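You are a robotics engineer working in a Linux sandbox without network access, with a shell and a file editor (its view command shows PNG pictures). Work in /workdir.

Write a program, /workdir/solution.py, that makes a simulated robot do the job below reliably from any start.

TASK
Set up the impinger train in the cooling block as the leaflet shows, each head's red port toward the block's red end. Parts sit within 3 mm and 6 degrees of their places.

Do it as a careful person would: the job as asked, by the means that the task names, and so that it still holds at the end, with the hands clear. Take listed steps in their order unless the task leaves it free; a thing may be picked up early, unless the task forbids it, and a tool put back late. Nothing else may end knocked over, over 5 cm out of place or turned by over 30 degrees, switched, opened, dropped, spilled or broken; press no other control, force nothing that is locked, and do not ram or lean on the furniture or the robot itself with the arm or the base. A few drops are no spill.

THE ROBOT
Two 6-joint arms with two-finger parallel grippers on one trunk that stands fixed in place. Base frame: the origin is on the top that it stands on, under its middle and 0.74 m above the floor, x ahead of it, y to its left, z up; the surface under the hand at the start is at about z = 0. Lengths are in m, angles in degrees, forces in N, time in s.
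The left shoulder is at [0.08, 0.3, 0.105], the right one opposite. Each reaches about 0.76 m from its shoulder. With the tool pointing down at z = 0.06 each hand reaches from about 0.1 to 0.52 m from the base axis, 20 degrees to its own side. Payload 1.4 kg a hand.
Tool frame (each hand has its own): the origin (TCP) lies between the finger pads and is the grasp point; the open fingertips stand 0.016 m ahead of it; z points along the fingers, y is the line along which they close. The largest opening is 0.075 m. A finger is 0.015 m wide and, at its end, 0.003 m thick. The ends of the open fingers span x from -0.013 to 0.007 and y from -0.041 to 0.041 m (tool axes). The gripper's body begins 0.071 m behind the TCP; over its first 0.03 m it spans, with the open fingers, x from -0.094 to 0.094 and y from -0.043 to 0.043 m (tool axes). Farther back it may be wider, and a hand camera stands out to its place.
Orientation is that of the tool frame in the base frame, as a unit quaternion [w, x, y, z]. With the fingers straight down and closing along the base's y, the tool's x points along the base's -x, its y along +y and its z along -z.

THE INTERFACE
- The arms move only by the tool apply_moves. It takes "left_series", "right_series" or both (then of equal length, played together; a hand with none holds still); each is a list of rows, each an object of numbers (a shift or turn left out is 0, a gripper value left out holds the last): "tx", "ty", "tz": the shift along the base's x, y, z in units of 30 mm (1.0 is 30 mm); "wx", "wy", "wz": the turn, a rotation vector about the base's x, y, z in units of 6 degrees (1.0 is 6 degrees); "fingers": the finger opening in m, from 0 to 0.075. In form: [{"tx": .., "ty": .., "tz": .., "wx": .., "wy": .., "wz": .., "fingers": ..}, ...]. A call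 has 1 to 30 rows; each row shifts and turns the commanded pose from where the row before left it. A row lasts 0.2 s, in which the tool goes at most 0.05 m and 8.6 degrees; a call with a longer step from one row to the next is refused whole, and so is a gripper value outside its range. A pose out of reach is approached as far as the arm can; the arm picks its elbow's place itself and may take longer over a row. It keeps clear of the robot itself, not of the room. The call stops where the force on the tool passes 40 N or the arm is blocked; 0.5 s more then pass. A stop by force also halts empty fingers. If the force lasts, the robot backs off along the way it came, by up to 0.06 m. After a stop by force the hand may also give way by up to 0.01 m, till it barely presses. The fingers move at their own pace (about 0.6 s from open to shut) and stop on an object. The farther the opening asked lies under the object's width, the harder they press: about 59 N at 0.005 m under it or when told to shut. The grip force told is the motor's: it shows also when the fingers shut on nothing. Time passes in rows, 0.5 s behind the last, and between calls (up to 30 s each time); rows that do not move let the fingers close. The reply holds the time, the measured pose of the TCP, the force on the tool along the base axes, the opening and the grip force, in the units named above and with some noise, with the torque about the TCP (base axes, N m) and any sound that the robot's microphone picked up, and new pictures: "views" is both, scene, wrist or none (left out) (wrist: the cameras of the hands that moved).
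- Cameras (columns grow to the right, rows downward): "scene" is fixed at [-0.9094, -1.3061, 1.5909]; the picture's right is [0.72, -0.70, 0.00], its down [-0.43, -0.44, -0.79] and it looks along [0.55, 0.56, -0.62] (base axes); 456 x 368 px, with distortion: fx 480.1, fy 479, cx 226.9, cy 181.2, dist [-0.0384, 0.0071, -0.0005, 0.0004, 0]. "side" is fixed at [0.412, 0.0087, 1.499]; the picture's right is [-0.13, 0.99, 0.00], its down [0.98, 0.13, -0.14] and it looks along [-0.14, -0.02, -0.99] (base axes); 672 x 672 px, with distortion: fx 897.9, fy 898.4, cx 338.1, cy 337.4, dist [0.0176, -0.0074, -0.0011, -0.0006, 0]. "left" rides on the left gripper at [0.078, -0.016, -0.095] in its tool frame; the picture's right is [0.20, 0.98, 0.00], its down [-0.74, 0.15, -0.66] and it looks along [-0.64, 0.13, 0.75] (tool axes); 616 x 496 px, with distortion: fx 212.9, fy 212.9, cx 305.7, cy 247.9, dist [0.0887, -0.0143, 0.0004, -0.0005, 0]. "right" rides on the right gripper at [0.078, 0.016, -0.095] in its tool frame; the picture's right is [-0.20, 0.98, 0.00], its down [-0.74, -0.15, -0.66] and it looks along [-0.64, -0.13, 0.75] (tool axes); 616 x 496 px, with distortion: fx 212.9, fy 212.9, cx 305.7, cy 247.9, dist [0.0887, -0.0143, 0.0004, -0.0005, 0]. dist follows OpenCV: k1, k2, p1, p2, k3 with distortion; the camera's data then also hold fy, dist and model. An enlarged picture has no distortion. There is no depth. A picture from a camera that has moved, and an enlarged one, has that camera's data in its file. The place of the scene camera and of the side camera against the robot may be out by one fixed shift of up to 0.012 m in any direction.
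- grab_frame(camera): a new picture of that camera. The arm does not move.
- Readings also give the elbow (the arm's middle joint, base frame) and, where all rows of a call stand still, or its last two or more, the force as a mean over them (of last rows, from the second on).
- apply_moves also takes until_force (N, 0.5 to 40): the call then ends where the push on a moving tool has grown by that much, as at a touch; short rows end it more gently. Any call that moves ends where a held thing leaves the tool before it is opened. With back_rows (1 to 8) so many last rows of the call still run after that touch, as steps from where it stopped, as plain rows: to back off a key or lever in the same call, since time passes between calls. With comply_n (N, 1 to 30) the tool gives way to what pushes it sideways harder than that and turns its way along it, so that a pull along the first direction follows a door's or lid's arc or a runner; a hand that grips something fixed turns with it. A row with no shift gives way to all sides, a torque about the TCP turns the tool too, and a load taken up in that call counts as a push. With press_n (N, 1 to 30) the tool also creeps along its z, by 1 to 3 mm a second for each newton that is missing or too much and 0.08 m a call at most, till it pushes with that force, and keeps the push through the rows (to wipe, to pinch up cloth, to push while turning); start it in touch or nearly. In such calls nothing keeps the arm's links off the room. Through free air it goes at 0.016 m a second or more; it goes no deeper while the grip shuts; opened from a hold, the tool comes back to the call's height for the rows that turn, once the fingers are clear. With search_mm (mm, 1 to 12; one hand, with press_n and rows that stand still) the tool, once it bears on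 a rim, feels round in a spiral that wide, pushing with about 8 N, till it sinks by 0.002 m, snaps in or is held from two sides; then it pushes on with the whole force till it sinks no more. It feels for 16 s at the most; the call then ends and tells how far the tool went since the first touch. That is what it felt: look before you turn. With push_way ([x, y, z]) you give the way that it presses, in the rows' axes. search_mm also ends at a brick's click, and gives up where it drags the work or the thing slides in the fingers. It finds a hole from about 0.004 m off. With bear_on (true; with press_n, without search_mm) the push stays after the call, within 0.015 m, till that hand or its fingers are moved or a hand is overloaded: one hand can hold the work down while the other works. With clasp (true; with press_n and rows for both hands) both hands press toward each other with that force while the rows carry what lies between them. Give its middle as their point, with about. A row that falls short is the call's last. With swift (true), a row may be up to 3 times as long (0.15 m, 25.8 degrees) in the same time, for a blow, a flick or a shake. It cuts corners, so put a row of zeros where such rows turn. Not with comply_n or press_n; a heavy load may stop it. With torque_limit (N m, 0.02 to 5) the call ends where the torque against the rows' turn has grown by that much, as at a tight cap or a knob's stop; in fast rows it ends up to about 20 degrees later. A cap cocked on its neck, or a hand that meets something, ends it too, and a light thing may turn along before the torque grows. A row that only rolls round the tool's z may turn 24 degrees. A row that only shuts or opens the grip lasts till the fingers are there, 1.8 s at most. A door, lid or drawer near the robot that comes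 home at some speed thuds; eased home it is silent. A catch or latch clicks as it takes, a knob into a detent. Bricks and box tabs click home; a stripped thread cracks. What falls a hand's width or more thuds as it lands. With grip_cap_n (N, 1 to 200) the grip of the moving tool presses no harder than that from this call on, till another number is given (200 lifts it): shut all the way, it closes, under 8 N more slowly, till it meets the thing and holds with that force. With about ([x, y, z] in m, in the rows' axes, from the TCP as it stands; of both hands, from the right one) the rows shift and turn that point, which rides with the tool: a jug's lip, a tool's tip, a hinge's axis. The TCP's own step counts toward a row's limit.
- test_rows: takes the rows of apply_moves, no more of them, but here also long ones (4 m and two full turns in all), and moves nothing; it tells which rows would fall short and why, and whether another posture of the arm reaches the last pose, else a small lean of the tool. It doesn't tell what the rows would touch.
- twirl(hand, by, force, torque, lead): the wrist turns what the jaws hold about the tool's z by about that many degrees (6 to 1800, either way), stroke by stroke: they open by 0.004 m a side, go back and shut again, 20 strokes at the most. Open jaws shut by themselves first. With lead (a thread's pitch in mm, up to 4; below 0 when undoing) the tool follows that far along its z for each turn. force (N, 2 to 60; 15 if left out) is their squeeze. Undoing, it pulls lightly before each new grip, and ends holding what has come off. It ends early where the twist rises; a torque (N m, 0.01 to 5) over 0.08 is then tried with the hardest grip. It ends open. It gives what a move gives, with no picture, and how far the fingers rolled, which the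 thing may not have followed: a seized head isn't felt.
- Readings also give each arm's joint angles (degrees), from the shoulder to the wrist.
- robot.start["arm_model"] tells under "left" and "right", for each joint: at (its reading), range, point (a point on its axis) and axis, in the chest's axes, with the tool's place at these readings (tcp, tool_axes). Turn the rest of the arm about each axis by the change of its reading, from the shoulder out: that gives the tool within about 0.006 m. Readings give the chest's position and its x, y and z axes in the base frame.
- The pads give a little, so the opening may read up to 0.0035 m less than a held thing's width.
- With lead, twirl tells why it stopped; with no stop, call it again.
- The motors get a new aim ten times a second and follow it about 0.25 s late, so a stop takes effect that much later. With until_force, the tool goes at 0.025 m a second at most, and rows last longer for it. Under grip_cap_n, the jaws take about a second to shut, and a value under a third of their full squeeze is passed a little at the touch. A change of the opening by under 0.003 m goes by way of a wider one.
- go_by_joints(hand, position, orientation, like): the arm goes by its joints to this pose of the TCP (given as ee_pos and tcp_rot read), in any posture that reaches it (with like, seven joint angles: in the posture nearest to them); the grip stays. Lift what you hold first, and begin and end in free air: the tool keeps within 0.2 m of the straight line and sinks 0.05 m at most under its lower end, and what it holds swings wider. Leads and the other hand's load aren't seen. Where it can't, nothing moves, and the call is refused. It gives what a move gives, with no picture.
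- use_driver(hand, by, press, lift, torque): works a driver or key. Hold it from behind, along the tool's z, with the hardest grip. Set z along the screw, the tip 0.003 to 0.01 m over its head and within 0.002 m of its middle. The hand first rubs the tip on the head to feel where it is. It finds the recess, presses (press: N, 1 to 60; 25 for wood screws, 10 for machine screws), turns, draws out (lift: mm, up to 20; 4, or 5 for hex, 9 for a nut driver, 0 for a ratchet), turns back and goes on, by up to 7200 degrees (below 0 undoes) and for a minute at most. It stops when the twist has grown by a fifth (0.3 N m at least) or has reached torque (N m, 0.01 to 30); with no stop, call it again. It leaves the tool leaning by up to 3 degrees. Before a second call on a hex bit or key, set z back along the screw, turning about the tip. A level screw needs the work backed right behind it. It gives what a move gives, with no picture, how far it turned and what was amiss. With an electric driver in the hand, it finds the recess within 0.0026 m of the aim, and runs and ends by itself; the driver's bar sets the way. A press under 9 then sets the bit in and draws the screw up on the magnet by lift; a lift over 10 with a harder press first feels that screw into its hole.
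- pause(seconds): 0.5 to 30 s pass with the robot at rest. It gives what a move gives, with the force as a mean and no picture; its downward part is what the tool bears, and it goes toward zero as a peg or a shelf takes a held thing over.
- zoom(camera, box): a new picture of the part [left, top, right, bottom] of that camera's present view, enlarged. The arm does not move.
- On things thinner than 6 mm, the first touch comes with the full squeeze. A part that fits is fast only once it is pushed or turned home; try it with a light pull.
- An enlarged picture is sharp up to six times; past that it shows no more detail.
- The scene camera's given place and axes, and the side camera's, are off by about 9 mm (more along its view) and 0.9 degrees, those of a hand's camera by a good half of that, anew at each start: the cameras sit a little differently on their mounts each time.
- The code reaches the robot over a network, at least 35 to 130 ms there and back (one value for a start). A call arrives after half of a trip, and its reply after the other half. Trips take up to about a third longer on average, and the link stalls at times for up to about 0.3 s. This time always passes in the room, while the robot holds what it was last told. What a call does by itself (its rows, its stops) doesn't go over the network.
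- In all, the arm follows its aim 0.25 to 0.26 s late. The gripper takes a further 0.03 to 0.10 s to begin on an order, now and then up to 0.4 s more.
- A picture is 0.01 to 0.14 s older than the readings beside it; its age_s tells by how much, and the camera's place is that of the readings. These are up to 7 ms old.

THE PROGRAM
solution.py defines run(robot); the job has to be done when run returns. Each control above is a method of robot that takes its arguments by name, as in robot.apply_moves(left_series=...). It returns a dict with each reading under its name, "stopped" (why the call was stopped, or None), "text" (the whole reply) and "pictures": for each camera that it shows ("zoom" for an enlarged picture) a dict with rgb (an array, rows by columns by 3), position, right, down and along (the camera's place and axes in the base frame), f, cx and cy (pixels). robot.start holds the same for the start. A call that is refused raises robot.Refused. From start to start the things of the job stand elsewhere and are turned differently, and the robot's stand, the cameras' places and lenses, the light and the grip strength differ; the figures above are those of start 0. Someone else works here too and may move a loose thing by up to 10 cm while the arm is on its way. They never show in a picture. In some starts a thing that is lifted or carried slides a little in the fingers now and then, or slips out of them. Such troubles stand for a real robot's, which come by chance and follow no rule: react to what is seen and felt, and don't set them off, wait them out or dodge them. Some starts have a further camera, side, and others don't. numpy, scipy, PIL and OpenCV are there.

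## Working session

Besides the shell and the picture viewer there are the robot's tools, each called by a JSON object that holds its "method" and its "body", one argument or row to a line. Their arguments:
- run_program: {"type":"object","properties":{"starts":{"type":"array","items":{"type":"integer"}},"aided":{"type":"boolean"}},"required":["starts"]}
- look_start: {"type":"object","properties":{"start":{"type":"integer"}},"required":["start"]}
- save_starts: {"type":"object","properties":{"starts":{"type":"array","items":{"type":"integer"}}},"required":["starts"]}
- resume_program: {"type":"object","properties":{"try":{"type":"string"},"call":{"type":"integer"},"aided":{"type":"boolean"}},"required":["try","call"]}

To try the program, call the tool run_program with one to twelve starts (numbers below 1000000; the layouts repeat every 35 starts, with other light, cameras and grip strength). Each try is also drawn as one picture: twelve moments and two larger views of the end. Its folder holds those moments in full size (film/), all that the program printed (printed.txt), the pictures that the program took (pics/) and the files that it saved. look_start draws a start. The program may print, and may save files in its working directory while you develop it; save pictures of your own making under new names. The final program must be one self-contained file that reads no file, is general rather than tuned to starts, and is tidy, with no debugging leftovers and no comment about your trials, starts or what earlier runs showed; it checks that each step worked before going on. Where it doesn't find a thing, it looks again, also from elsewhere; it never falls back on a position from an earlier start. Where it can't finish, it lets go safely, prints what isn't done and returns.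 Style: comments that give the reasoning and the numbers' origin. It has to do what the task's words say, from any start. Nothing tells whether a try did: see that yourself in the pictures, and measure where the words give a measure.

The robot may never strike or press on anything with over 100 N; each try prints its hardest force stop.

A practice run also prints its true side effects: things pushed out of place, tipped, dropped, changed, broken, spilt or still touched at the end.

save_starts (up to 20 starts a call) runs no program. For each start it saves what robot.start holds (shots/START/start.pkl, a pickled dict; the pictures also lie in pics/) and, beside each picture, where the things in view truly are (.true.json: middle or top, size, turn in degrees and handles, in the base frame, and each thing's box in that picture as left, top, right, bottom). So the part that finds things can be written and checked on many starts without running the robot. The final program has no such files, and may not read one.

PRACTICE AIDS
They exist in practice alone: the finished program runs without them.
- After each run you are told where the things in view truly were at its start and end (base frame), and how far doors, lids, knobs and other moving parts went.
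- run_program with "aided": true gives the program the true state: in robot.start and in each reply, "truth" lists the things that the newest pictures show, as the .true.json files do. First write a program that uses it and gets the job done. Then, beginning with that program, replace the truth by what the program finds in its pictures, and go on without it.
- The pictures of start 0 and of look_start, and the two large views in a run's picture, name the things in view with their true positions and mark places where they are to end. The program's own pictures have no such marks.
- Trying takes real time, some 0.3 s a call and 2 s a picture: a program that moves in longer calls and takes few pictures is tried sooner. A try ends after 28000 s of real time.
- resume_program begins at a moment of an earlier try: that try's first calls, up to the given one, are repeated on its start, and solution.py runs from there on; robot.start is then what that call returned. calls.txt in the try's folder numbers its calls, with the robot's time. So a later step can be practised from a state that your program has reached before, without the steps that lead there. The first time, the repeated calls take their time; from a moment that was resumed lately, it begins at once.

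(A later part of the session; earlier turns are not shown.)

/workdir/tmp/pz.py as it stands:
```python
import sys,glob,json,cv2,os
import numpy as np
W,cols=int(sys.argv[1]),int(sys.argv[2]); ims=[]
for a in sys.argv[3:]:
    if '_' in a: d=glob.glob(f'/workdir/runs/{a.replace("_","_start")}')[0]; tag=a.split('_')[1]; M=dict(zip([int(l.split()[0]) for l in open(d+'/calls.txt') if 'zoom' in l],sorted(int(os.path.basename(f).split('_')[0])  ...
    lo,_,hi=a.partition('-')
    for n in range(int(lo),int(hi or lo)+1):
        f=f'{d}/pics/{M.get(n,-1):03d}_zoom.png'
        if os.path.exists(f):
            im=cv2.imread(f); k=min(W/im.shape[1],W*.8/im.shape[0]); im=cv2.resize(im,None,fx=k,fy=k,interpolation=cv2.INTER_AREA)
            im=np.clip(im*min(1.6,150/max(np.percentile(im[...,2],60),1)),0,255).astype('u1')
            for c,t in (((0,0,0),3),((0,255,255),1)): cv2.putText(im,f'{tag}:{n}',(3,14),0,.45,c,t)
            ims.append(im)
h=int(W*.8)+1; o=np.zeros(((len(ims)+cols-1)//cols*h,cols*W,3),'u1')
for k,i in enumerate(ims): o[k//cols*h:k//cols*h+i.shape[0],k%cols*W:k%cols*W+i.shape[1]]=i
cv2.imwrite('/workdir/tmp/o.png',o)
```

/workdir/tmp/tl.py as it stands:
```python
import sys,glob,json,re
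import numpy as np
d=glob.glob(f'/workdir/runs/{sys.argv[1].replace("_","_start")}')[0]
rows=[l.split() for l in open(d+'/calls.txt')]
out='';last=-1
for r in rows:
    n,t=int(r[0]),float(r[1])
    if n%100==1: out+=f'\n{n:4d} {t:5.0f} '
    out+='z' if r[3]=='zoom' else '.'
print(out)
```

```bash
cd /workdir; cat src/80_job.py | tail -n +331; cat build.sh exp/e6.py nc.sh mk.sh final.sh
```

```text
            # The fingers have turned the head to suit themselves.
            angle = hold.way_out + gap(arm.tool @ inverse(grip), hold.place @ pose(axis_rot(2, -hold.way_out)))[5]
            pivot = pose(position=head.pose[:3, 3])
            angles = np.linspace(0, angle, 2 + int(abs(angle) / (3 * DEG)))
            arc = pivot @ pose(axis_rot(2, angles)) @ inverse(pivot) @ arm.tool
            arm.slide(*arc[1:])
            arm.settle(arc[-1], 1 * MM, tries=2)
        finally:
            head.pose = arm.tool @ inverse(grip)
            self.true_up()
            self.let_go(arm, hold.opening)
        self.measure(arm, head, step)

    # -- What to do next -----------------------------------------------------

    def deliver(self, arm):
        """Put a held part into its place if it is due and can get there, or else on the bench."""
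        planner, part, step = self.planner, arm.load, STEPS[len(self.train) - 1]
        if abs(arm.opening - arm.width) > 2 * MM:  # the fingers may still be closing on nothing
            arm.set_jaws(0)
        if arm.opening < 1.5 * MM:
            NOTE("LOST", part.kind.name, part.middle / MM)
            arm.load = None
            arm.set_jaws(20 * MM)
            seat = step.seat(self.train)
            if part.kind is step.kind and norm(gap(part.pose, seat)[:2]) < 10 * MM:
                part.pose = pose(part.pose[:3, :3], seat[:3, 3])  # it may have dropped into its place
            else:
                self.bench.things.remove(part)
            return
        due = (part.kind is step.kind and not planner.in_the_way(step, part)
               and all(abs(planner.askew(host)) < 3 * ASKEW for host in step.hosts(self.train) if host.kind is HEAD))
        straight = due and cheapest(np.zeros(1), planner.where_it_goes(arm, part, step, held=True))
        if straight and straight.cost < 3:
            return self.insert(straight, step)
        aside = planner.by_way_of_bench(part, step if part.kind is step.kind else planner.last_step_of(part))
        if straight and not (aside and aside.cost + 1 < straight.cost):
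            return self.insert(straight, step)
        if not aside:
            raise DeadEnd(f"there is no place to put the {part.kind.name} down")
        self.put_down(aside)

    def move_aside(self, bodies):
        """Take the first of these parts that can be put elsewhere. Returns whether there was one."""
        for body in bodies:
            hold = self.planner.by_way_of_bench(body, self.planner.last_step_of(body))
            if hold:
                self.take(body, hold)
                return True
        return False

    def neighbours(self, parts):
        """The loose parts within a hand's width of these, the nearest first."""
        near = {body: min(body.distance(part.corners).min() for part in parts)
                for body in self.planner.loose() if body not in parts}
        return [body for body in sorted(near, key=near.get) if near[body] < 0.1]

    def square_heads(self):
        """Turn the first seated head whose red port misses the red end. Returns whether there was one."""
        for head in self.train:
            if head.kind is HEAD and abs(self.planner.askew(head)) > ASKEW and self.twists[head] < 10:
                hold = self.planner.twist(head)
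                if hold:
                    self.turn(head, hold)
                    return True
        return False

    def clear_the_way(self):
        """Take one of the parts that lie on the block, or that the growing train would wall in."""
        planner = self.planner
        urgent = [body for body in planner.loose() if not planner.socket_of(body) and (
            planner.lies_over_block(body) or body not in self.within_reach and planner.will_be_walled_in(body))]
        self.within_reach = set(planner.loose()) - set(urgent)
        return self.move_aside(urgent)

    def fetch_next(self):
        """Take the part that is due; or first search for it, or take away what hinders."""
        bench, planner, step = self.bench, self.planner, STEPS[len(self.train) - 1]
        parts = [body for body in planner.loose() if body.kind is step.kind]
        if not parts or len(bench.missing()) > self.unfound:
            bench.survey(2)
            self.unfound = len(bench.missing())
            if not any(body.kind is step.kind for body in planner.loose()):
                raise DeadEnd(f"no {step.kind.name} is to be found")
            return
        placed_already = [body for body in parts if planner.socket_of(body) is step]
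        for part in placed_already:
            verdict = self.check(part, step)
            if verdict is not False:
                return self.train.append(part) if verdict else bench.things.remove(part)
        blocking = planner.in_the_way(step, *placed_already)
        if self.move_aside(blocking) or self.clear_the_way():
            return
        plan = not blocking and planner.fetch(placed_already or parts, step)
        if plan:
            self.take(*plan)
        elif not self.move_aside(self.neighbours(blocking or parts)):
            for body in blocking or parts:
                bench.revisit(body)
            raise DeadEnd(f"there is no way to take a {(blocking or parts)[0].kind.name}")

    def check_train(self):
        """Look at the train again; the job goes on from the first part that is amiss. Returns whether none is."""
        for k, (step, part) in enumerate(zip(STEPS, self.train[1:]), 1):
            covered = any(part in later.hosts(self.train) for later in STEPS[:len(self.train) - 1])
            verdict = None if covered and part.kind in BOTTLES else self.check(part, step)
            if verdict is False or verdict is None and not covered:  # what carries other parts is judged by them
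                del self.train[k:]
                if verdict is None:
                    self.bench.things.remove(part)
                return False
            self.true_up()
        return True

    def go_on(self):
        """Do the one thing that is most due."""
        self.true_up()
        for arm in self.bench.arms:
            if arm.load:
                return self.deliver(arm)
        if self.square_heads():
            return
        if len(self.train) <= len(STEPS):
            return self.fetch_next()
        self.finished = self.check_train() and not self.square_heads()

    def work(self):
        self.bench.calibrate()
        self.planner = Planner(self.bench)
        self.train = self.planner.train
        self.carry_on()

    def carry_on(self):
        """Work till the job is finished, or till one step has failed too often."""
        troubles = collections.defaultdict(list)
        for _ in range(200):  # 13 parts take 26 rounds; the rest is for detours, turns and mishaps
            if self.finished:
                break
            so_far, self.trying = troubles[len(self.train)], None
            # Things are known to 2 to 4 mm, so a gap that seems too narrow by that much is still worth a try.
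            self.bench.slack = min(sum(isinstance(trouble, DeadEnd) for trouble in so_far), 2) * 2 * MM
            try:
                self.go_on()
            except Trouble as trouble:
                NOTE("TROUBLE", trouble)
                if self.trying is not None:
                    self.planner.spoilt.append((self.trying, trouble.blame))
                so_far.append(trouble)
                if sum(2 if isinstance(trouble, DeadEnd) else 1 for trouble in so_far) > 14:
                    raise
                print(f"Trying again: {trouble}.")
            SAVE(self)

    def stand_clear(self):
        """Put down whatever is still held, and take the hands away."""
        for arm in self.bench.arms * 3:
            with contextlib.suppress(Trouble):
                aside = arm.load and self.planner.by_way_of_bench(arm.load, self.planner.last_step_of(arm.load))
                if aside:
                    self.put_down(aside)
                self.bench.travel(arm, arm.parked)

    def undone(self):
        """What is left of the job, in words."""
        left = [f"the {step.kind.name} of step {k} is not in place" for k, step in enumerate(STEPS, 1)
                if k >= len(self.train)]
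        left += [f"the head of step {k} is not turned to the red end" for k, part in enumerate(self.train)
                 if part.kind is HEAD and abs(self.planner.askew(part)) > ASKEW]
        return left if left or self.finished else ["the last check of the train is not made"]


def run(robot):
    job = Job(robot)
    try:
        job.work()
    except Trouble as trouble:
        print(f"Giving up: {trouble}.")
    finally:
        job.stand_clear()
        print(f"Not done: {'; '.join(job.undone())}." if job.undone() else "The impinger train is set up.")
# usage: build.sh exp/eN.py
(echo "import os; os.environ['OPENBLAS_NUM_THREADS']='1'"; cat src/*.py exp/dev.py $1) > solution.py; sh mk.sh; python3 -c "import solution"
real_run=run
def run(robot):
    try: real_run(Spy(robot,LIMIT))
    except OutOfTime: print('out of time')
    except Exception:
        import traceback; NOTE('CRASH',traceback.format_exc()); print(traceback.format_exc()[-400:])
    NOTE('END')
LIMIT=3300
# usage: nc.sh RUN_S FROMCALL TOCALL [width]
awk -v a=$2 -v b=$3 '{c=substr($4,2)+0; if(c>=a&&c<=b) print}' runs/$(echo $1|sed 's/_/_start/')/note.txt | grep -v "${5:-    settle}" | sed 's/^ *[0-9]* *[0-9]* *[0-9]* //; s/  */ /g; s/\(\.[0-9]\)[0-9]\([] ]\)/\1\2/2g' | cut -c1-${4:-170}
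cat src/*.py exp/dev.py > tmp/lib.py
# tidy build -> tmp/final.py (copy to solution.py by hand)
cat src/*.py | grep -v "NOTE(\|SAVE(\|#DEBUG" > tmp/final.py; python3 tmp/lint.py tmp/final.py 120 v
```

```bash
cd /workdir; python3 tmp/tl.py 025_81; head -5 runs/025_start81/calls.txt; ls runs/025_start81 runs/025_start81/film
```

```text
   1     2 ....zz.z.z.z.z.z.z.z.z.z.z.z.z.z.zzzzzzzzzzzzzzzzzzz.z...z.z...z.z.z.z.z.zzzzzzzzzzzzzzzzzz..z...z..
 101   168 .z.z.z.zz.z.zzzzzz...z.z.z.z.z.z.zzzz..zz.z.zzzzz.zz.z..zzzzz..zz......z.zzz...zzz.......zzz.....zzz
 201   332 ..zzz.z.z.z.z.z.zzzz.zz..z.z......z.zzz...zzz....zzz..zzz......zzz.zz......z.zzz.....zz......zz...z.
 301   475 ........z.zz...zz.....zz..zz......z...z.....z..z.......z.zzz...zzz.....zzz..z..........z.zz......z.z
 401   656 .........z.z......z.zzz.......zzz......zzz...zz..........z..z.........z..z.......z.z........z...zz..
 501   842 .....z..z.....zz..zz.......zz......zz..z.............zz.z.......z...z...z..z...z..z...z..z......z...
 601  1015 zz......z.z......zz......zzz...z..........zz..zz.........z.zzz......zzz......zzz..z..........z.zzz..
 701  1154 .....z.zzz....zzz......zzz..z......z..zzz......zzz.....zzz..z.......z..zz......zz.....zz.zzz......z.
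 801  1288 zzz....zzz......zzz.zzzz.zz..z.zzz.zz.zzzzzzzz..
1 1.6 s apply_moves
2 4.5 s apply_moves
3 5.9 s apply_moves
4 8.9 s apply_moves
5 8.9 s zoom
runs/025_start81:
calls.txt
film
film.png
pics
printed.txt
solution.py

runs/025_start81/film:
00_0s.png
01_37s.png
02_91s.png
03_137s.png
04_208s.png
05_326s.png
06_450s.png
07_708s.png
08_830s.png
09_981s.png
10_1208s.png
11_1342s.png
```

```bash
cd /workdir; python3 tmp/pz.py 400 4 025_81 556-612
```

```text
(no output)
```

View /workdir/tmp/o.png

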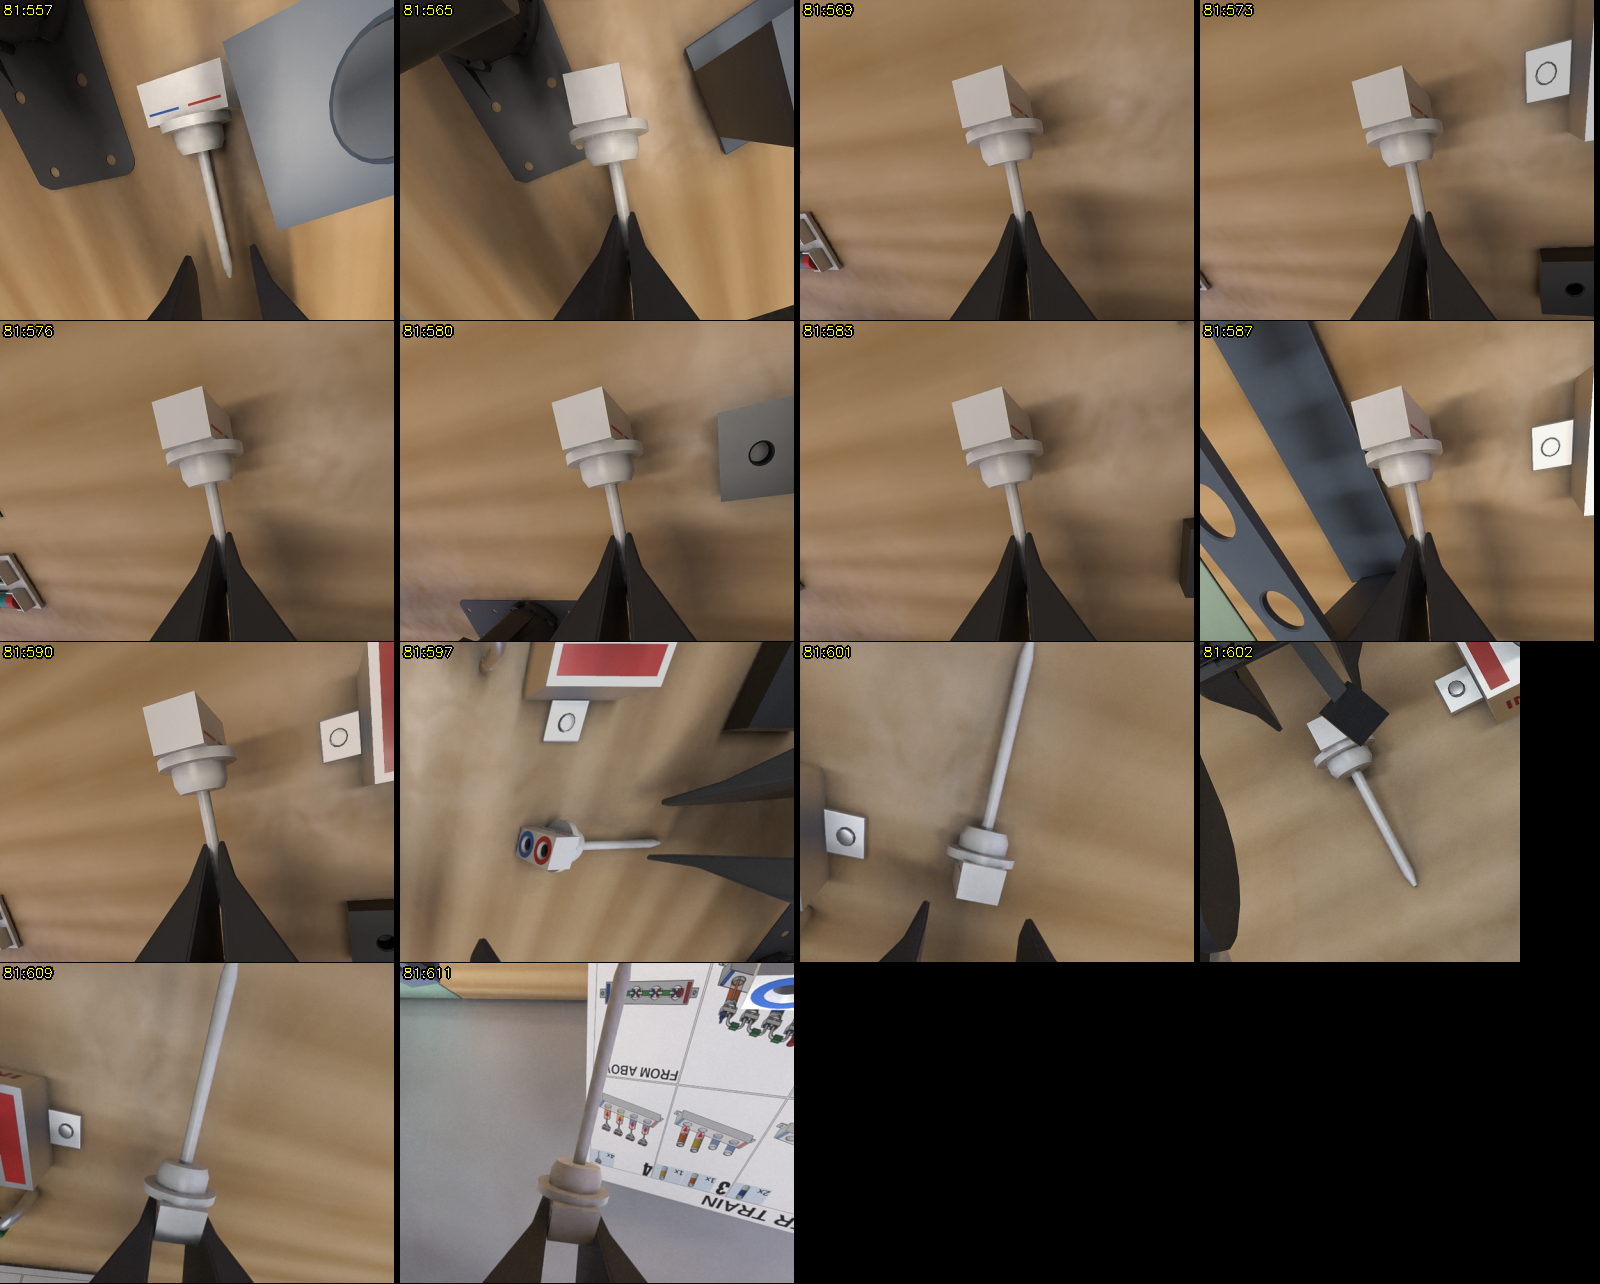

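```bash
cd /workdir; sh build.sh exp/e6.py; nproc
```

```text
2
```

{"method": "run_program", "body": {
  "starts": [81,74,70,99]
}}

```text
start 81: the program ran to its end; ended at 1198 s after 803 calls; force stops 0; side effects: none; picture: runs/028_start81/film.png
truly, at the start (base frame, m): impinger bottle middle [0.048, 0.114, 0.053], turned -133.0 degrees; impinger bottle middle [0.277, -0.01, 0.053], turned 94.0 degrees; impinger bottle middle [0.294, 0.204, 0.053], turned -25.0 degrees; impinger bottle middle [0.178, 0.241, 0.053], turned 129.0 degrees; impinger head middle [0.39, -0.256, 0.018], turned -23.0 degrees; impinger head middle [0.164, -0.476, 0.018], turned -20.0 degrees; impinger head middle [0.329, -0.322, 0.024], turned 65.0 degrees; impinger head middle [0.141, -0.417, 0.018], turned -180.0 degrees; bridge tube middle [0.063, -0.152, 0.024], turned -89.0 degrees; bridge tube middle [0.397, 0.055, 0.024], turned -52.0 degrees; bridge tube middle [0.427, -0.063, 0.024], turned 85.0 degrees; inlet nozzle middle [0.139, -0.117, 0.021], turned 119.0 degrees; outlet nipple middle [0.284, -0.173, 0.021], turned 56.0 degrees; head stand middle [0.289, -0.378, 0.048], turned 9.0 degrees; display board middle [0.317, 0.525, 0.007], turned -90.0 degrees; air pump middle [0.395, 0.575, 0.022], turned 0.0 degrees
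truly, at the end (base frame, m): impinger bottle middle [0.325, -0.025, 0.059], turned -76.0 degrees; impinger bottle middle [0.325, 0.045, 0.059], turned 102.0 degrees; impinger bottle middle [0.325, -0.095, 0.059], turned -113.0 degrees; impinger bottle middle [0.325, -0.165, 0.059], turned 35.0 degrees; impinger head middle [0.325, -0.024, 0.079], turned -90.0 degrees; impinger head middle [0.326, 0.045, 0.079], turned -90.0 degrees; impinger head middle [0.325, -0.094, 0.079], turned -91.0 degrees; impinger head middle [0.326, -0.165, 0.079], turned -90.0 degrees; bridge tube middle [0.325, -0.129, 0.144], turned 91.0 degrees; bridge tube middle [0.325, -0.06, 0.144], turned -90.0 degrees; bridge tube middle [0.326, 0.011, 0.144], turned 90.0 degrees; inlet nozzle middle [0.326, 0.055, 0.141], turned 121.0 degrees; outlet nipple middle [0.326, -0.175, 0.141], turned 118.0 degrees; battery cell middle [0.197, 0.535, 0.016], turned -90.0 degrees; cell block middle [0.215, 0.535, 0.011], turned -90.0 degrees; display board middle [0.317, 0.525, 0.007], turned -90.0 degrees
Trying again: the head lies otherwise than it seemed.
The impinger train is set up.

start 74: the program ran to its end; ended at 1278 s after 778 calls; force stops 0; side effects: none; picture: runs/028_start74/film.png
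truly, at the start (base frame, m): impinger bottle middle [0.456, 0.433, 0.053], turned -168.0 degrees; impinger bottle middle [0.361, 0.455, 0.053], turned -15.0 degrees; impinger bottle middle [0.118, 0.499, 0.053], turned -93.0 degrees; impinger bottle middle [0.307, 0.159, 0.053], turned 36.0 degrees; impinger head middle [0.501, -0.077, 0.018], turned -160.0 degrees; impinger head middle [0.388, -0.003, 0.018], turned -52.0 degrees; impinger head middle [0.292, -0.028, 0.018], turned -142.0 degrees; impinger head middle [0.173, 0.112, 0.018], turned 23.0 degrees; bridge tube middle [0.332, 0.412, 0.024], turned -2.0 degrees; bridge tube middle [0.228, 0.417, 0.024], turned -170.0 degrees; bridge tube middle [0.283, 0.053, 0.024], turned -94.0 degrees; inlet nozzle middle [0.132, 0.279, 0.021], turned 95.0 degrees; outlet nipple middle [0.321, 0.035, 0.021], turned -7.0 degrees; battery cell middle [0.247, 0.785, 0.016], turned -90.0 degrees; cell block middle [0.265, 0.785, 0.011], turned -90.0 degrees; battery cell middle [0.283, 0.785, 0.016], turned 90.0 degrees
truly, at the end (base frame, m): impinger bottle middle [0.375, 0.225, 0.059], turned 88.0 degrees; impinger bottle middle [0.375, 0.295, 0.059], turned -77.0 degrees; impinger bottle middle [0.375, 0.155, 0.059], turned 162.0 degrees; impinger bottle middle [0.375, 0.085, 0.059], turned 76.0 degrees; impinger head middle [0.375, 0.085, 0.079], turned -89.0 degrees; impinger head middle [0.375, 0.155, 0.079], turned -90.0 degrees; impinger head middle [0.374, 0.225, 0.079], turned -91.0 degrees; impinger head middle [0.375, 0.296, 0.079], turned -89.0 degrees; bridge tube middle [0.375, 0.189, 0.144], turned -89.0 degrees; bridge tube middle [0.375, 0.261, 0.144], turned 89.0 degrees; bridge tube middle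 [0.375, 0.119, 0.144], turned -91.0 degrees; inlet nozzle middle [0.375, 0.306, 0.141], turned -10.0 degrees; outlet nipple middle [0.375, 0.074, 0.141], turned -62.0 degrees; battery cell middle [0.247, 0.785, 0.016], turned -90.0 degrees; battery cell middle [0.283, 0.785, 0.016], turned 90.0 degrees; cell block middle [0.265, 0.785, 0.011], turned -90.0 degrees
Trying again: the left arm does not reach there.
The impinger train is set up.

start 70: the program ran to its end; ended at 1339 s after 816 calls; force stops 0; side effects: none; picture: runs/028_start70/film.png
truly, at the start (base frame, m): impinger bottle middle [0.506, 0.276, 0.053], turned -14.0 degrees; impinger bottle middle [0.16, 0.198, 0.053], turned -142.0 degrees; impinger bottle middle [0.269, 0.201, 0.053], turned 123.0 degrees; impinger bottle middle [0.116, 0.079, 0.053], turned 127.0 degrees; impinger head middle [0.169, -0.102, 0.018], turned -139.0 degrees; impinger head middle [0.589, -0.339, 0.018], turned 66.0 degrees; impinger head middle [0.347, -0.185, 0.031], turned 50.0 degrees; impinger head middle [0.487, -0.013, 0.018], turned 7.0 degrees; bridge tube middle [0.428, 0.129, 0.024], turned -139.0 degrees; bridge tube middle [0.337, 0.161, 0.024], turned 145.0 degrees; bridge tube middle [0.31, -0.03, 0.024], turned 99.0 degrees; inlet nozzle middle [0.12, -0.19, 0.021], turned 171.0 degrees; outlet nipple middle [0.479, 0.106, 0.021], turned -79.0 degrees; head stand middle [0.411, -0.326, 0.048], turned 13.0 degrees; display board middle [0.367, 0.575, 0.007], turned -90.0 degrees; cell block middle [0.265, 0.585, 0.011], turned -90.0 degrees
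truly, at the end (base frame, m): impinger bottle middle [0.375, 0.095, 0.059], turned -66.0 degrees; impinger bottle middle [0.375, 0.025, 0.059], turned -147.0 degrees; impinger bottle middle [0.375, -0.045, 0.059], turned 107.0 degrees; impinger bottle middle [0.375, -0.115, 0.059], turned 105.0 degrees; impinger head middle [0.375, 0.025, 0.079], turned -90.0 degrees; impinger head middle [0.375, -0.115, 0.079], turned -90.0 degrees; impinger head middle [0.375, -0.045, 0.079], turned -90.0 degrees; impinger head middle [0.375, 0.095, 0.079], turned -91.0 degrees; bridge tube middle [0.375, 0.061, 0.144], turned 90.0 degrees; bridge tube middle [0.375, -0.079, 0.144], turned 91.0 degrees; bridge tube middle [0.375, -0.01, 0.144], turned 90.0 degrees; inlet nozzle middle [0.375, 0.106, 0.141], turned -116.0 degrees; outlet nipple middle [0.376, -0.125, 0.141], turned -97.0 degrees; cell block middle [0.265, 0.585, 0.011], turned -90.0 degrees; display board middle [0.367, 0.575, 0.007], turned -90.0 degrees; air pump middle [0.445, 0.625, 0.022], turned 0.0 degrees
Trying again: the head lies otherwise than it seemed.
The impinger train is set up.

start 99: the program ran to its end; ended at 1116 s after 742 calls; force stops 0; side effects: none; picture: runs/028_start99/film.png
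truly, at the start (base frame, m): impinger bottle middle [0.301, 0.378, 0.053], turned 17.0 degrees; impinger bottle middle [0.46, 0.196, 0.053], turned -70.0 degrees; impinger bottle middle [0.422, 0.339, 0.053], turned 134.0 degrees; impinger bottle middle [0.453, 0.048, 0.053], turned 15.0 degrees; impinger head middle [0.233, -0.272, 0.018], turned -71.0 degrees; impinger head middle [0.161, -0.215, 0.018], turned -147.0 degrees; impinger head middle [0.512, -0.166, 0.018], turned -30.0 degrees; impinger head middle [0.472, -0.041, 0.018], turned -43.0 degrees; bridge tube middle [0.273, -0.116, 0.024], turned 166.0 degrees; bridge tube middle [0.187, -0.028, 0.024], turned -83.0 degrees; bridge tube middle [0.315, -0.051, 0.024], turned -90.0 degrees; inlet nozzle middle [0.453, -0.286, 0.021], turned 61.0 degrees; outlet nipple middle [0.177, 0.135, 0.021], turned 107.0 degrees; head stand middle [0.32, -0.198, 0.048], turned 2.0 degrees; fittings block middle [0.25, 0.09, 0.01], turned -90.0 degrees; leaflet middle [0.624, 0.13, 0.133], turned -90.0 degrees
truly, at the end (base frame, m): impinger bottle middle [0.375, 0.195, 0.059], turned -22.0 degrees; impinger bottle middle [0.375, 0.125, 0.059], turned -75.0 degrees; impinger bottle middle [0.375, 0.055, 0.059], turned 74.0 degrees; impinger bottle middle [0.375, -0.015, 0.059], turned 18.0 degrees; impinger head middle [0.375, 0.055, 0.079], turned -90.0 degrees; impinger head middle [0.376, -0.015, 0.079], turned -90.0 degrees; impinger head middle [0.375, 0.125, 0.079], turned -89.0 degrees; impinger head middle [0.375, 0.195, 0.079], turned -90.0 degrees; bridge tube middle [0.375, 0.09, 0.144], turned 89.0 degrees; bridge tube middle [0.375, 0.159, 0.144], turned -90.0 degrees; bridge tube middle [0.375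, 0.02, 0.144], turned -89.0 degrees; inlet nozzle middle [0.376, 0.205, 0.141], turned 89.0 degrees; outlet nipple middle [0.376, -0.026, 0.141], turned 29.0 degrees; battery cell middle [0.247, 0.685, 0.016], turned -90.0 degrees; battery cell middle [0.283, 0.685, 0.016], turned 90.0 degrees; cell block middle [0.265, 0.685, 0.011], turned -90.0 degrees
The impinger train is set up.
```

```bash
cd /workdir; grep -n -B14 -A10 TROUBLE runs/028_start74/note.txt | cut -c1-190; cat tmp/rp.py; grep -n "ROUND\b\|TWOFOLD" src/*.py | head -20
```

```text
501-1149 2114 134 c675   home [-0.39 -0.11 -0.26 -0.22 -0.59  0.02] [0.6, 0.0, 3.5] 
502-1152 2122 135 c680   refit 1 1.08 [-0.28  1.7   0.94  0.84  0.28 -0.23] False
503-1152 2122 135 c680   measure [1.06 0.88 0.99] [0.85 0.95 0.8 ] off [ 0.04 -0.2   0.03] tilt 0.5 arm [ 0.08 -0.31  1.17] yaw [0.21 0.9 ] left#272 right#273 scene#274
504-1152 2124 137 c680 TAKE nozzle [132.41 275.85  21.67] left cost 4.25 w 22 [-20. -14. 141.  73.   6.  26.] [ 30.     0.    18.   209.44]
505-1161 2136 138 c683   again 0.89 [-2.83  2.31  2.45  0.13 -0.01 -0.17] ['#275', '#276']
506-1162 2138 138 c684     settle [ 0.05 -0.07 -0.52 -0.34 -0.14 -0.26]
507-1164 2139 138 c685     settle [-0.74  0.25  0.73  0.01  0.33 -0.17]
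508-1165 2140 138 c686     settle [ 0.37 -0.47  0.05 -0.07  0.07 -0.07]
509-1166 2142 138 c687   width 19.60 [-0.64  0.38 -0.2   0.14  0.3  -0.13]
510-1168 2146 138 c689   refit 16 0.68 [-6.89  0.85  2.38  1.55 -5.32  0.58] #277
511-1169 2148 138 c690 INSERT 12 nozzle cost 0.96 facing 15 [ 20.   2.  98.  79. -21. 101.]
512-1175 2158 139 c692   refit 10 0.84 [-5.64 -1.25 -3.23 -0.95 -9.56 -0.5 ] #278
513-1175 2160 139 c694   refit 10 0.78 [15.52 -4.18  0.2   5.56 18.76  3.53] False
514-1175 2160 139 c694   measure [0.84 0.91] [0.87 0.97] off [11.34 -3.23 33.94] tilt 11.7 arm [ 0.76 -1.41  2.35] yaw [0.81] left#279 scene#280
515:1177 2162 139 c695 TROUBLE the left arm does not reach there
516-1178 2163 139 c696 INSERT 12 nozzle cost 0.37 facing 150 [-14.  -3. 103.  71.  14. -90.]
517-1187 2178 139 c699   refit 1 0.95 [-0.67 -3.16  0.24  2.12 -1.18  0.55] #281
518-1187 2179 139 c700   refit 1 0.93 [ 0.16 -0.28  0.01  0.31  0.09  0.08] #282
519-1187 2179 139 c700   measure [0.94 0.94] [0.93] off [-1.42 -0.29 23.24] tilt 2.4 arm [ 0.41 -1.81  1.23] yaw [1.09] left#283
520-1189 2181 139 c701     settle [ 0.91 -0.28  1.01 -0.14 -0.62 -0.05]
521-1190 2182 139 c702     settle [-0.01 -0.18  0.9   0.1   0.02 -0.12]
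522-1192 2189 140 c705   refit 1 1.04 [-0.54  0.46 -0.25  0.01 -0.05  0.  ] False
523-1192 2189 140 c705   measure [1.04 0.97] [1.04 1.02] off [-0.01 -0.03 15.9 ] tilt 0.2 arm [ 0.26 -1.36  0.62] yaw [0.8] left#284 right#285
524-1192 2189 140 c705   aim 0.03 0.19
525-1193 2191 140 c706     settle [ 0.13 -0.03 -0.9   0.18  0.03  0.02]
from lib import *
def pics(run):
    d=glob.glob(f'/workdir/runs/{run.replace("_","_start")}')[0]
    return dict(zip([int(l.split()[0]) for l in open(d+'/calls.txt') if 'zoom' in l],sorted(glob.glob(d+'/pics/*zoom.png'),key=lambda f:int(os.path.basename(f).split('_')[0]))))
def pic(f):
    p=json.load(open(f[:-3]+'json')); p['rgb']=cv2.imread(f)[:,:,::-1].copy(); return p
src/30_things.py:196:ROUND, TWOFOLD, ONE_WAY = turns(15), turns(180), turns(360)
src/30_things.py:197:LEANS, ALL_ROUND = range(-90, 91, 15), range(-180, 180, 15)
src/30_things.py:199:BLOCK = Kind("cooling block", block_shape(), ONE_WAY, [turns(3)], fine=5, twins=pose(TWOFOLD[1:]))
src/30_things.py:200:STAND = Kind("head stand", stand_shape(), TWOFOLD, [turns(3, 180)])
src/30_things.py:201:RACK = Kind("fittings rack", rack_shape(), TWOFOLD, [turns(2.5, 180)])
src/30_things.py:204:    Kind(name + " bottle", bottle_shape(colour), ROUND, [attitudes(360), attitudes(8, [90])],
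src/30_things.py:211:     grips([0, 0, -8.5], EX * side, 42, ALL_ROUND, [4, 9]) + grips([0, 0, -6], EY * side, 21, LEANS, [9], 0.3)
src/30_things.py:212:     + grips([0, 0, -19], EY * side, 36, ALL_ROUND, [8], 0.8)
src/30_things.py:213:     + grips([0, 0, -16], EZ * side, 32, ALL_ROUND, [20.5], -0.5)]
src/30_things.py:214:    + [hold for turn in ROUND
src/30_things.py:216:    + [hold for turn in ROUND for z, depth in ((-43, 9), (-54, 10), (-66, 10), (-79, 11), (-92, 12))
src/30_things.py:227:BRIDGE = Kind("bridge", bridge_shape(), TWOFOLD, [attitudes(8, [0, 180], upto=180), attitudes(8, [20, 86])],
src/30_things.py:231:NOZZLE = Kind("nozzle", nozzle_shape(), ROUND, [attitudes(360, [0, 180]), attitudes(10, [82])],
src/30_things.py:232:              grips([0, 0, 19], EY, 15, ALL_ROUND, [8, 11, 13])
src/30_things.py:233:              + grips([0, 0, 41.5], EY, 22, ALL_ROUND, [6, 10], 0.8) + BY_THE_ENDS,
src/30_things.py:236:NIPPLE = Kind("nipple", nipple_shape(), ROUND, [attitudes(360), attitudes(10, [90])],
src/30_things.py:237:              grips([0, 0, 19], EY, 16, ALL_ROUND, [7, 10, 13]) + BY_THE_ENDS
src/70_plan.py:225:            variants, wrong = pose(ROUND), np.abs(wrap(np.arange(len(ROUND)) * 15 * DEG))
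src/80_job.py:125:        options = [head.at(head.pose @ pose(turn)) for turn in (ROUND if merit < SURE else TWOFOLD)[1:]]
```

```bash
cd /workdir; grep -n "def best_fit" -A32 src/60_bench.py; grep -n "def solve" -A48 src/10_geom.py; grep -h "TAKE head" runs/02[2348]*/note.txt | grep -o " w [0-9]*" | sort | uniq -c
```

```text
298:    def best_fit(self, options, views, others, reach, tie=doubt([8, 8, 2], 15), tracked=False):
299-        """Fit each of some poses of a thing to the views: the best one's merit, and itself.
300-
301-        For a thing that is being tracked, and so is known to be about there, only its edges count.
302-        """
303-        places, results = [view.pose for view in views], [(0.0, None)]
304-        for body in options:
305-            loose = tie if body.kind in PARTS else doubt([20, 20, 1], [0.2, 0.2, 10])  # a fixture stands level
306-            found = fit([body], views, {view: doubt(3, 0.1) for view in views[1:]} | {body: loose}, others, reach)
307-            share, amount = support(found, body)
308-            results.append((share / body.kind.crisp * ramp(amount, 0.04, 0.2) if tracked
309-                            else self.merit(body, views, found, others), body))
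310-            for view, place in zip(views, places):
311-                view.pose = place
312-        return max(results, key=lambda result: result[0])
313-
314-    def shaken(self, body, view, twin=pose()):
315-        """A nearby pose to start a fit from. A picture pins down the bulk of a thing best, and its distance least."""
316-        pivot = pose(position=np.median(body.corners, axis=0))
317-        step = self.rng.normal(size=6) * np.repeat([3 * MM, 12 * DEG], 3) * self.rng.uniform()
318-        step[:3] += unit(body.middle - view.eye) * self.rng.uniform(-8, 8) * MM
319-        return body.at(nudged(pivot, step) @ inverse(pivot) @ body.pose @ twin)
320-
321-    def make_out(self, kind, views, spot, others, believed=None):
322-        """The best pose for a thing near a spot, and its merit. The first view is searched, the rest back it up."""
323-        ray = unit(spot - views[0].eye)
324-        sight = np.linspace(at_height(views[0], ray, 0), spot - 0.12 * ray, 16)
325-        # It may rest on the bench, on the block or the rack, or in one of the rack's holes.
326-        floors = [0] + [thing.corners[:, 2].max() - sunk for thing in others for sunk in (0, 10 * MM)
327-                        if thing.kind in (BLOCK, RACK) and thing.distance(sight).min() < 0.4 * kind.shape.radius]
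328-        options = guesses(kind, views[0], spot, 1.2 * kind.shape.radius + 10 * MM, floors, others, 4)
329-        if believed:
330-            options += [believed.at(believed.pose) for _ in range(2)]
173:    def solve(self, tool):
174-        """Joints for tool poses, and how far (rad) the tightest joint is from its end; below 0 is out of reach."""
175-        tool = inverse(self.base) @ tool
176-        r, p = tool[..., :3, :3], tool[..., :3, 3]
177-        wrist = p - r @ self.HAND - self.foot
178-        yaw = np.arctan2(wrist[..., 1], wrist[..., 0])
179-        m = axis_rot(2, -yaw) @ r @ self.DOWN
180-        swing = -np.arcsin(np.clip(m[..., 1, 2], -1, 1))
181-        pitch = np.arctan2(m[..., 0, 2], m[..., 2, 2])
182-        roll = np.arctan2(m[..., 1, 0], m[..., 1, 1])
183-        out = norm(wrist[..., :2]) - self.SHOULDER_OUT + self.WRIST * np.sin(pitch)
184-        up = wrist[..., 2] + self.WRIST * np.cos(pitch)
185-        fore = np.hypot(self.FORE, self.FORE_UP)
186-        cosine = (out ** 2 + up ** 2 - self.UPPER ** 2 - fore ** 2) / (2 * self.UPPER * fore)
187-        bend = np.arccos(np.clip(cosine, -1, 1))
188-        shoulder = np.arctan2(out, up) - np.arctan2(fore * np.sin(bend), self.UPPER + fore * np.cos(bend))
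189-        elbow = bend + np.arctan2(self.FORE_UP, self.FORE)
190-        q = np.stack([yaw, shoulder, elbow, wrap(pitch + np.pi - shoulder - elbow), swing, roll], -1)
191-        room = np.minimum(q - self.low, self.high - q).min(-1)
192-        # A stretched elbow, a wrist over the yaw axis and a wrist swung square to the arm are singular:
193-        # near them a small move of the tool is a large one of the joints. Keep about 15 degrees away.
194-        room = np.minimum(room, bend - 15 * DEG - np.maximum(cosine - 1, 0))
195-        room = np.minimum(room, (norm(wrist[..., :2]) - 0.07) * 5)
196-        return q, np.minimum(room, 76 * DEG - np.abs(swing))
197-
198-    def moved(self, tool, way):
199-        """The tool shifted (x, y, z of a way). Where the wrist would meet its end or the elbow
200-        would straighten, it leans outward as it goes, by at most the way's fourth number."""
201-        tool = shifted(tool, way[..., :3])
202-        q = self.solve(tool)[0]
203-        lean = np.clip(np.maximum(q[..., 3] - self.high[3] + 12 * DEG, (48 * DEG - q[..., 2]) / 3), 0, way[..., 3])
204-        yaw = axis_rot(2, q[..., 0])
205-        return pose(yaw @ axis_rot(1, -lean) @ np.swapaxes(yaw, -1, -2) @ tool[..., :3, :3], tool[..., :3, 3])
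206-
207-    def backed(self, tool, by=BACK_OFF):
208-        """The tool drawn back along its fingers."""
209-        return self.moved(tool, (np.array([0, 0, 0, 10 * DEG / BACK_OFF]) - tool[..., 2]) * by)
210-
211-    def way_back(self, tool):
212-        """The poses at which the way to and from a grip is checked for room."""
213-        return np.array([self.backed(tool, share * BACK_OFF) for share in (0, 0.45, 1)])
      2  w 21
      8  w 32
      3  w 36
    216  w 42
    107  w 6
```

```bash
cd /workdir; sed -n 170,246p src/30_things.py; cat tmp/dry.sh; sed -n 1,40p tmp/dry.py 2>/dev/null
```

```text
    def __init__(self, kind, mouths, sunk, enters, clears):
        self.kind = kind
        self.mouths = [(k, np.multiply(place, MM)) for k, place in mouths]  # a member of the train, and where on it
        self.sunk = sunk * MM  # how far the seated part's origin is under the mouth
        self.enters = enters * MM  # the height over the seat at which the close fit begins
        self.clears = clears * MM  # the height over the seat at which the part is all out

    def hosts(self, train):
        return [train[k] for k, _ in self.mouths]

    def openings(self, train):
        return np.array([apply(train[k].pose, place) for k, place in self.mouths])

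    def seat(self, train):
        """The part's pose when seated: upright like the block, and along it or along its two mouths."""
        mouths, axes = self.openings(train), train[0].pose[:3, :3]
        along = (mouths[0] - mouths[-1]) @ axes + 1e-9 * EX
        return pose(axes @ axis_rot(2, np.arctan2(along[1], along[0])), mouths.mean(0) - axes[:, 2] * self.sunk)


def end_for_end(middle):
    """A part turned over about a height (mm) on its axis."""
    return pose(axis_rot(0, np.pi), EZ * 2 * middle * MM)


ROUND, TWOFOLD, ONE_WAY = turns(15), turns(180), turns(360)
LEANS, ALL_ROUND = range(-90, 91, 15), range(-180, 180, 15)

BLOCK = Kind("cooling block", block_shape(), ONE_WAY, [turns(3)], fine=5, twins=pose(TWOFOLD[1:]))
STAND = Kind("head stand", stand_shape(), TWOFOLD, [turns(3, 180)])
RACK = Kind("fittings rack", rack_shape(), TWOFOLD, [turns(2.5, 180)])
LEAFLET = Kind("leaflet", leaflet_shape(), ONE_WAY, [axis_rot(2, np.arange(-45, 46, 3) * DEG)], fine=10)
BOTTLES = [
    Kind(name + " bottle", bottle_shape(colour), ROUND, [attitudes(360), attitudes(8, [90])],
         grips([0, 0, 90], EY, 32, LEANS, [2, 7]), [attitudes(360)], fine=2, crisp=0.75, twins=[end_for_end(67.5)])
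    for name, colour in (("blue", BLUE), ("yellow", YELLOW), ("orange", ORANGE))]
# A head can be held by its top block lengthwise or across, by its flange, from top to plug, by its plug, or by
# its tube. The tube is the worse the farther down, because the head's weight then has a longer lever.
HEAD_GRIPS = (
    [hold for side in (1, -1) for hold in
     grips([0, 0, -8.5], EX * side, 42, ALL_ROUND, [4, 9]) + grips([0, 0, -6], EY * side, 21, LEANS, [9], 0.3)
     + grips([0, 0, -19], EY * side, 36, ALL_ROUND, [8], 0.8)
     + grips([0, 0, -16], EZ * side, 32, ALL_ROUND, [20.5], -0.5)]
    + [hold for turn in ROUND
       for hold in grips([0, 0, -29.5], turn[0], 25.2, [90, 105, 120, -90, -105, -120], [10], 1.5)]
    + [hold for turn in ROUND for z, depth in ((-43, 9), (-54, 10), (-66, 10), (-79, 11), (-92, 12))
       for hold in grips([0, 0, z], turn[0], 6, [*range(-150, -29, 15), *range(30, 151, 15)], [depth], -z / 60 - 0.3)])
# A head lies on its flange, alone or with its tip or its top edge down, or it leans on something.
HEAD = Kind("head", head_shape(), ONE_WAY,
            [attitudes(8, [77, 90, 104, 117, 132], [-30, 0, 30, 90]), attitudes(15, [180], upto=180)],
            HEAD_GRIPS, [attitudes(30, [90], [0, 180])],
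            fine=2.5, crisp=0.83, twins=pose(turns(30)[1:]), patch_widths=(10 * MM, 45 * MM))
# A bridge is held by its green sleeve or, less surely, across its legs or from the sleeve's top to its bottom.
BRIDGE_GRIPS = (
    grips([0, 0, 40], EY, 13, LEANS, [4, 9, 13]) + grips([0, 0, 24], EX, 2 * LEG + 8, LEANS, [12, 14.5], 1)
    + [hold for side in (1, -1) for hold in grips([0, 0, 40], EZ * side, 13, range(-30, 31, 15), [11.5], 1)])
BRIDGE = Kind("bridge", bridge_shape(), TWOFOLD, [attitudes(8, [0, 180], upto=180), attitudes(8, [20, 86])],
              BRIDGE_GRIPS, [attitudes(30, upto=180), attitudes(30, [86])], fine=1.8, crisp=0.62)
# A fitting that has rolled against a wall leaves room for the fingers only at its ends.
BY_THE_ENDS = [hold for side in (1, -1) for hold in grips([0, 0, 21], EZ * side, 42, [0], [9, 11.5], 1.5)]
NOZZLE = Kind("nozzle", nozzle_shape(), ROUND, [attitudes(360, [0, 180]), attitudes(10, [82])],
              grips([0, 0, 19], EY, 15, ALL_ROUND, [8, 11, 13])
              + grips([0, 0, 41.5], EY, 22, ALL_ROUND, [6, 10], 0.8) + BY_THE_ENDS,
              [attitudes(360), attitudes(30, [82])], fine=1.5, crisp=0.71)
# Fingers that leave the nipple's barb have to open wider than its collar, or that may wedge between them.
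NIPPLE = Kind("nipple", nipple_shape(), ROUND, [attitudes(360), attitudes(10, [90])],
              grips([0, 0, 19], EY, 16, ALL_ROUND, [7, 10, 13]) + BY_THE_ENDS
              + grips([0, 0, 35], EY, 7.8, LEANS, [12], -0.3)
              + grips([0, 0, 36.5], EY, 7.8, [-75, -60, -45, 45, 60, 75], [12], -0.2),
              [attitudes(360), attitudes(30, [90])], fine=1.5, twins=[end_for_end(19)], least_opening=20)
# The leaflet's steps in their order: bottles from the red end, heads, bridges, inlet and outlet.
STEPS = ([Step(kind, [(0, [x, 0, 40])], 40 - WELL_FLOOR, 34, 34) for kind, x in zip(BOTTLES[:1] + BOTTLES, WELLS)]
         + [Step(HEAD, [(k, [0, 0, BOTTLE_TALL])], -HEAD_SEAT, 11, 86) for k in (1, 2, 3, 4)]
         + [Step(BRIDGE, [(k, [-PORT, 0, 0]), (k + 1, [PORT, 0, 0])], *[PORT_DEEP] * 3) for k in (5, 6, 7)]
         + [Step(NOZZLE, [(5, [PORT, 0, 0])], *[PORT_DEEP] * 3), Step(NIPPLE, [(8, [-PORT, 0, 0])], *[PORT_DEEP] * 3)])
PARTS = [step.kind for step in STEPS]
export OPENBLAS_NUM_THREADS=1
ALL="016_start0 017_start1 016_start2 016_start3 015_start4 017_start5 016_start6 016_start7 017_start8 017_start9 016_start10 016_start11 017_start12 016_start13 017_start14 017_start15 017_start16 017_start17 017_start18 020_start19 020_start20 020_start21 020_start22 020_start23 020_start24 020_start25 015_start26 020_start27 020_start28 020_start29 015_start30 010_start31 020_start32 020_start33"
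if [ $# -gt 0 ]; then L=""; for n in "$@"; do L="$L $(echo $ALL | tr ' ' '\n' | grep "start$n\$")"; done; else L=$ALL; fi
echo $L | tr ' ' '\n' | xargs -P2 -n1 python3 t33.py > a.txt 2>&1
grep -v "^ " a.txt | sed 's/B.32([0-9.]*) #[1-4] //g; s/\(\[[^]]*\]\)\( \1\)*/\1/g; s/^0.._start//'
```

```bash
cd /workdir; diff -r src tmp/src_bak7; sh final.sh; cp tmp/final.py solution.py; diff solution.py tmp/solution_025.py; ls -t tmp | head -5; ls runs | tail -5
```

```text
diff -r src/45_search.py tmp/src_bak7/45_search.py
11,13c11,12
<     # The warmest tenth of the picture is the bench, whose red is 1.64 times its blue: that gives the rough cast.
<     gains = (np.percentile(pixels[:, 0] / pixels[:, 2], 90) / 1.64) ** np.array([-0.5, 0, 0.5])
<     for limit in (0.22, 0.15):  # as the cast goes, ever less saturation counts as grey
---
>     gains = np.ones(3)
>     for limit in (0.3, 0.22, 0.15):  # as the cast goes, ever less saturation counts as grey
unused top []
unused attrs []
2814 lines; 0 over 120
1009,1011c1009,1010
<     # The warmest tenth of the picture is the bench, whose red is 1.64 times its blue: that gives the rough cast.
<     gains = (np.percentile(pixels[:, 0] / pixels[:, 2], 90) / 1.64) ** np.array([-0.5, 0, 0.5])
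<     for limit in (0.22, 0.15):  # as the cast goes, ever less saturation counts as grey
---
>     gains = np.ones(3)
>     for limit in (0.3, 0.22, 0.15):  # as the cast goes, ever less saturation counts as grey
final.py
lib.py
o.png
t45.py
t44.py
025_start99
028_start70
028_start74
028_start81
028_start99
```

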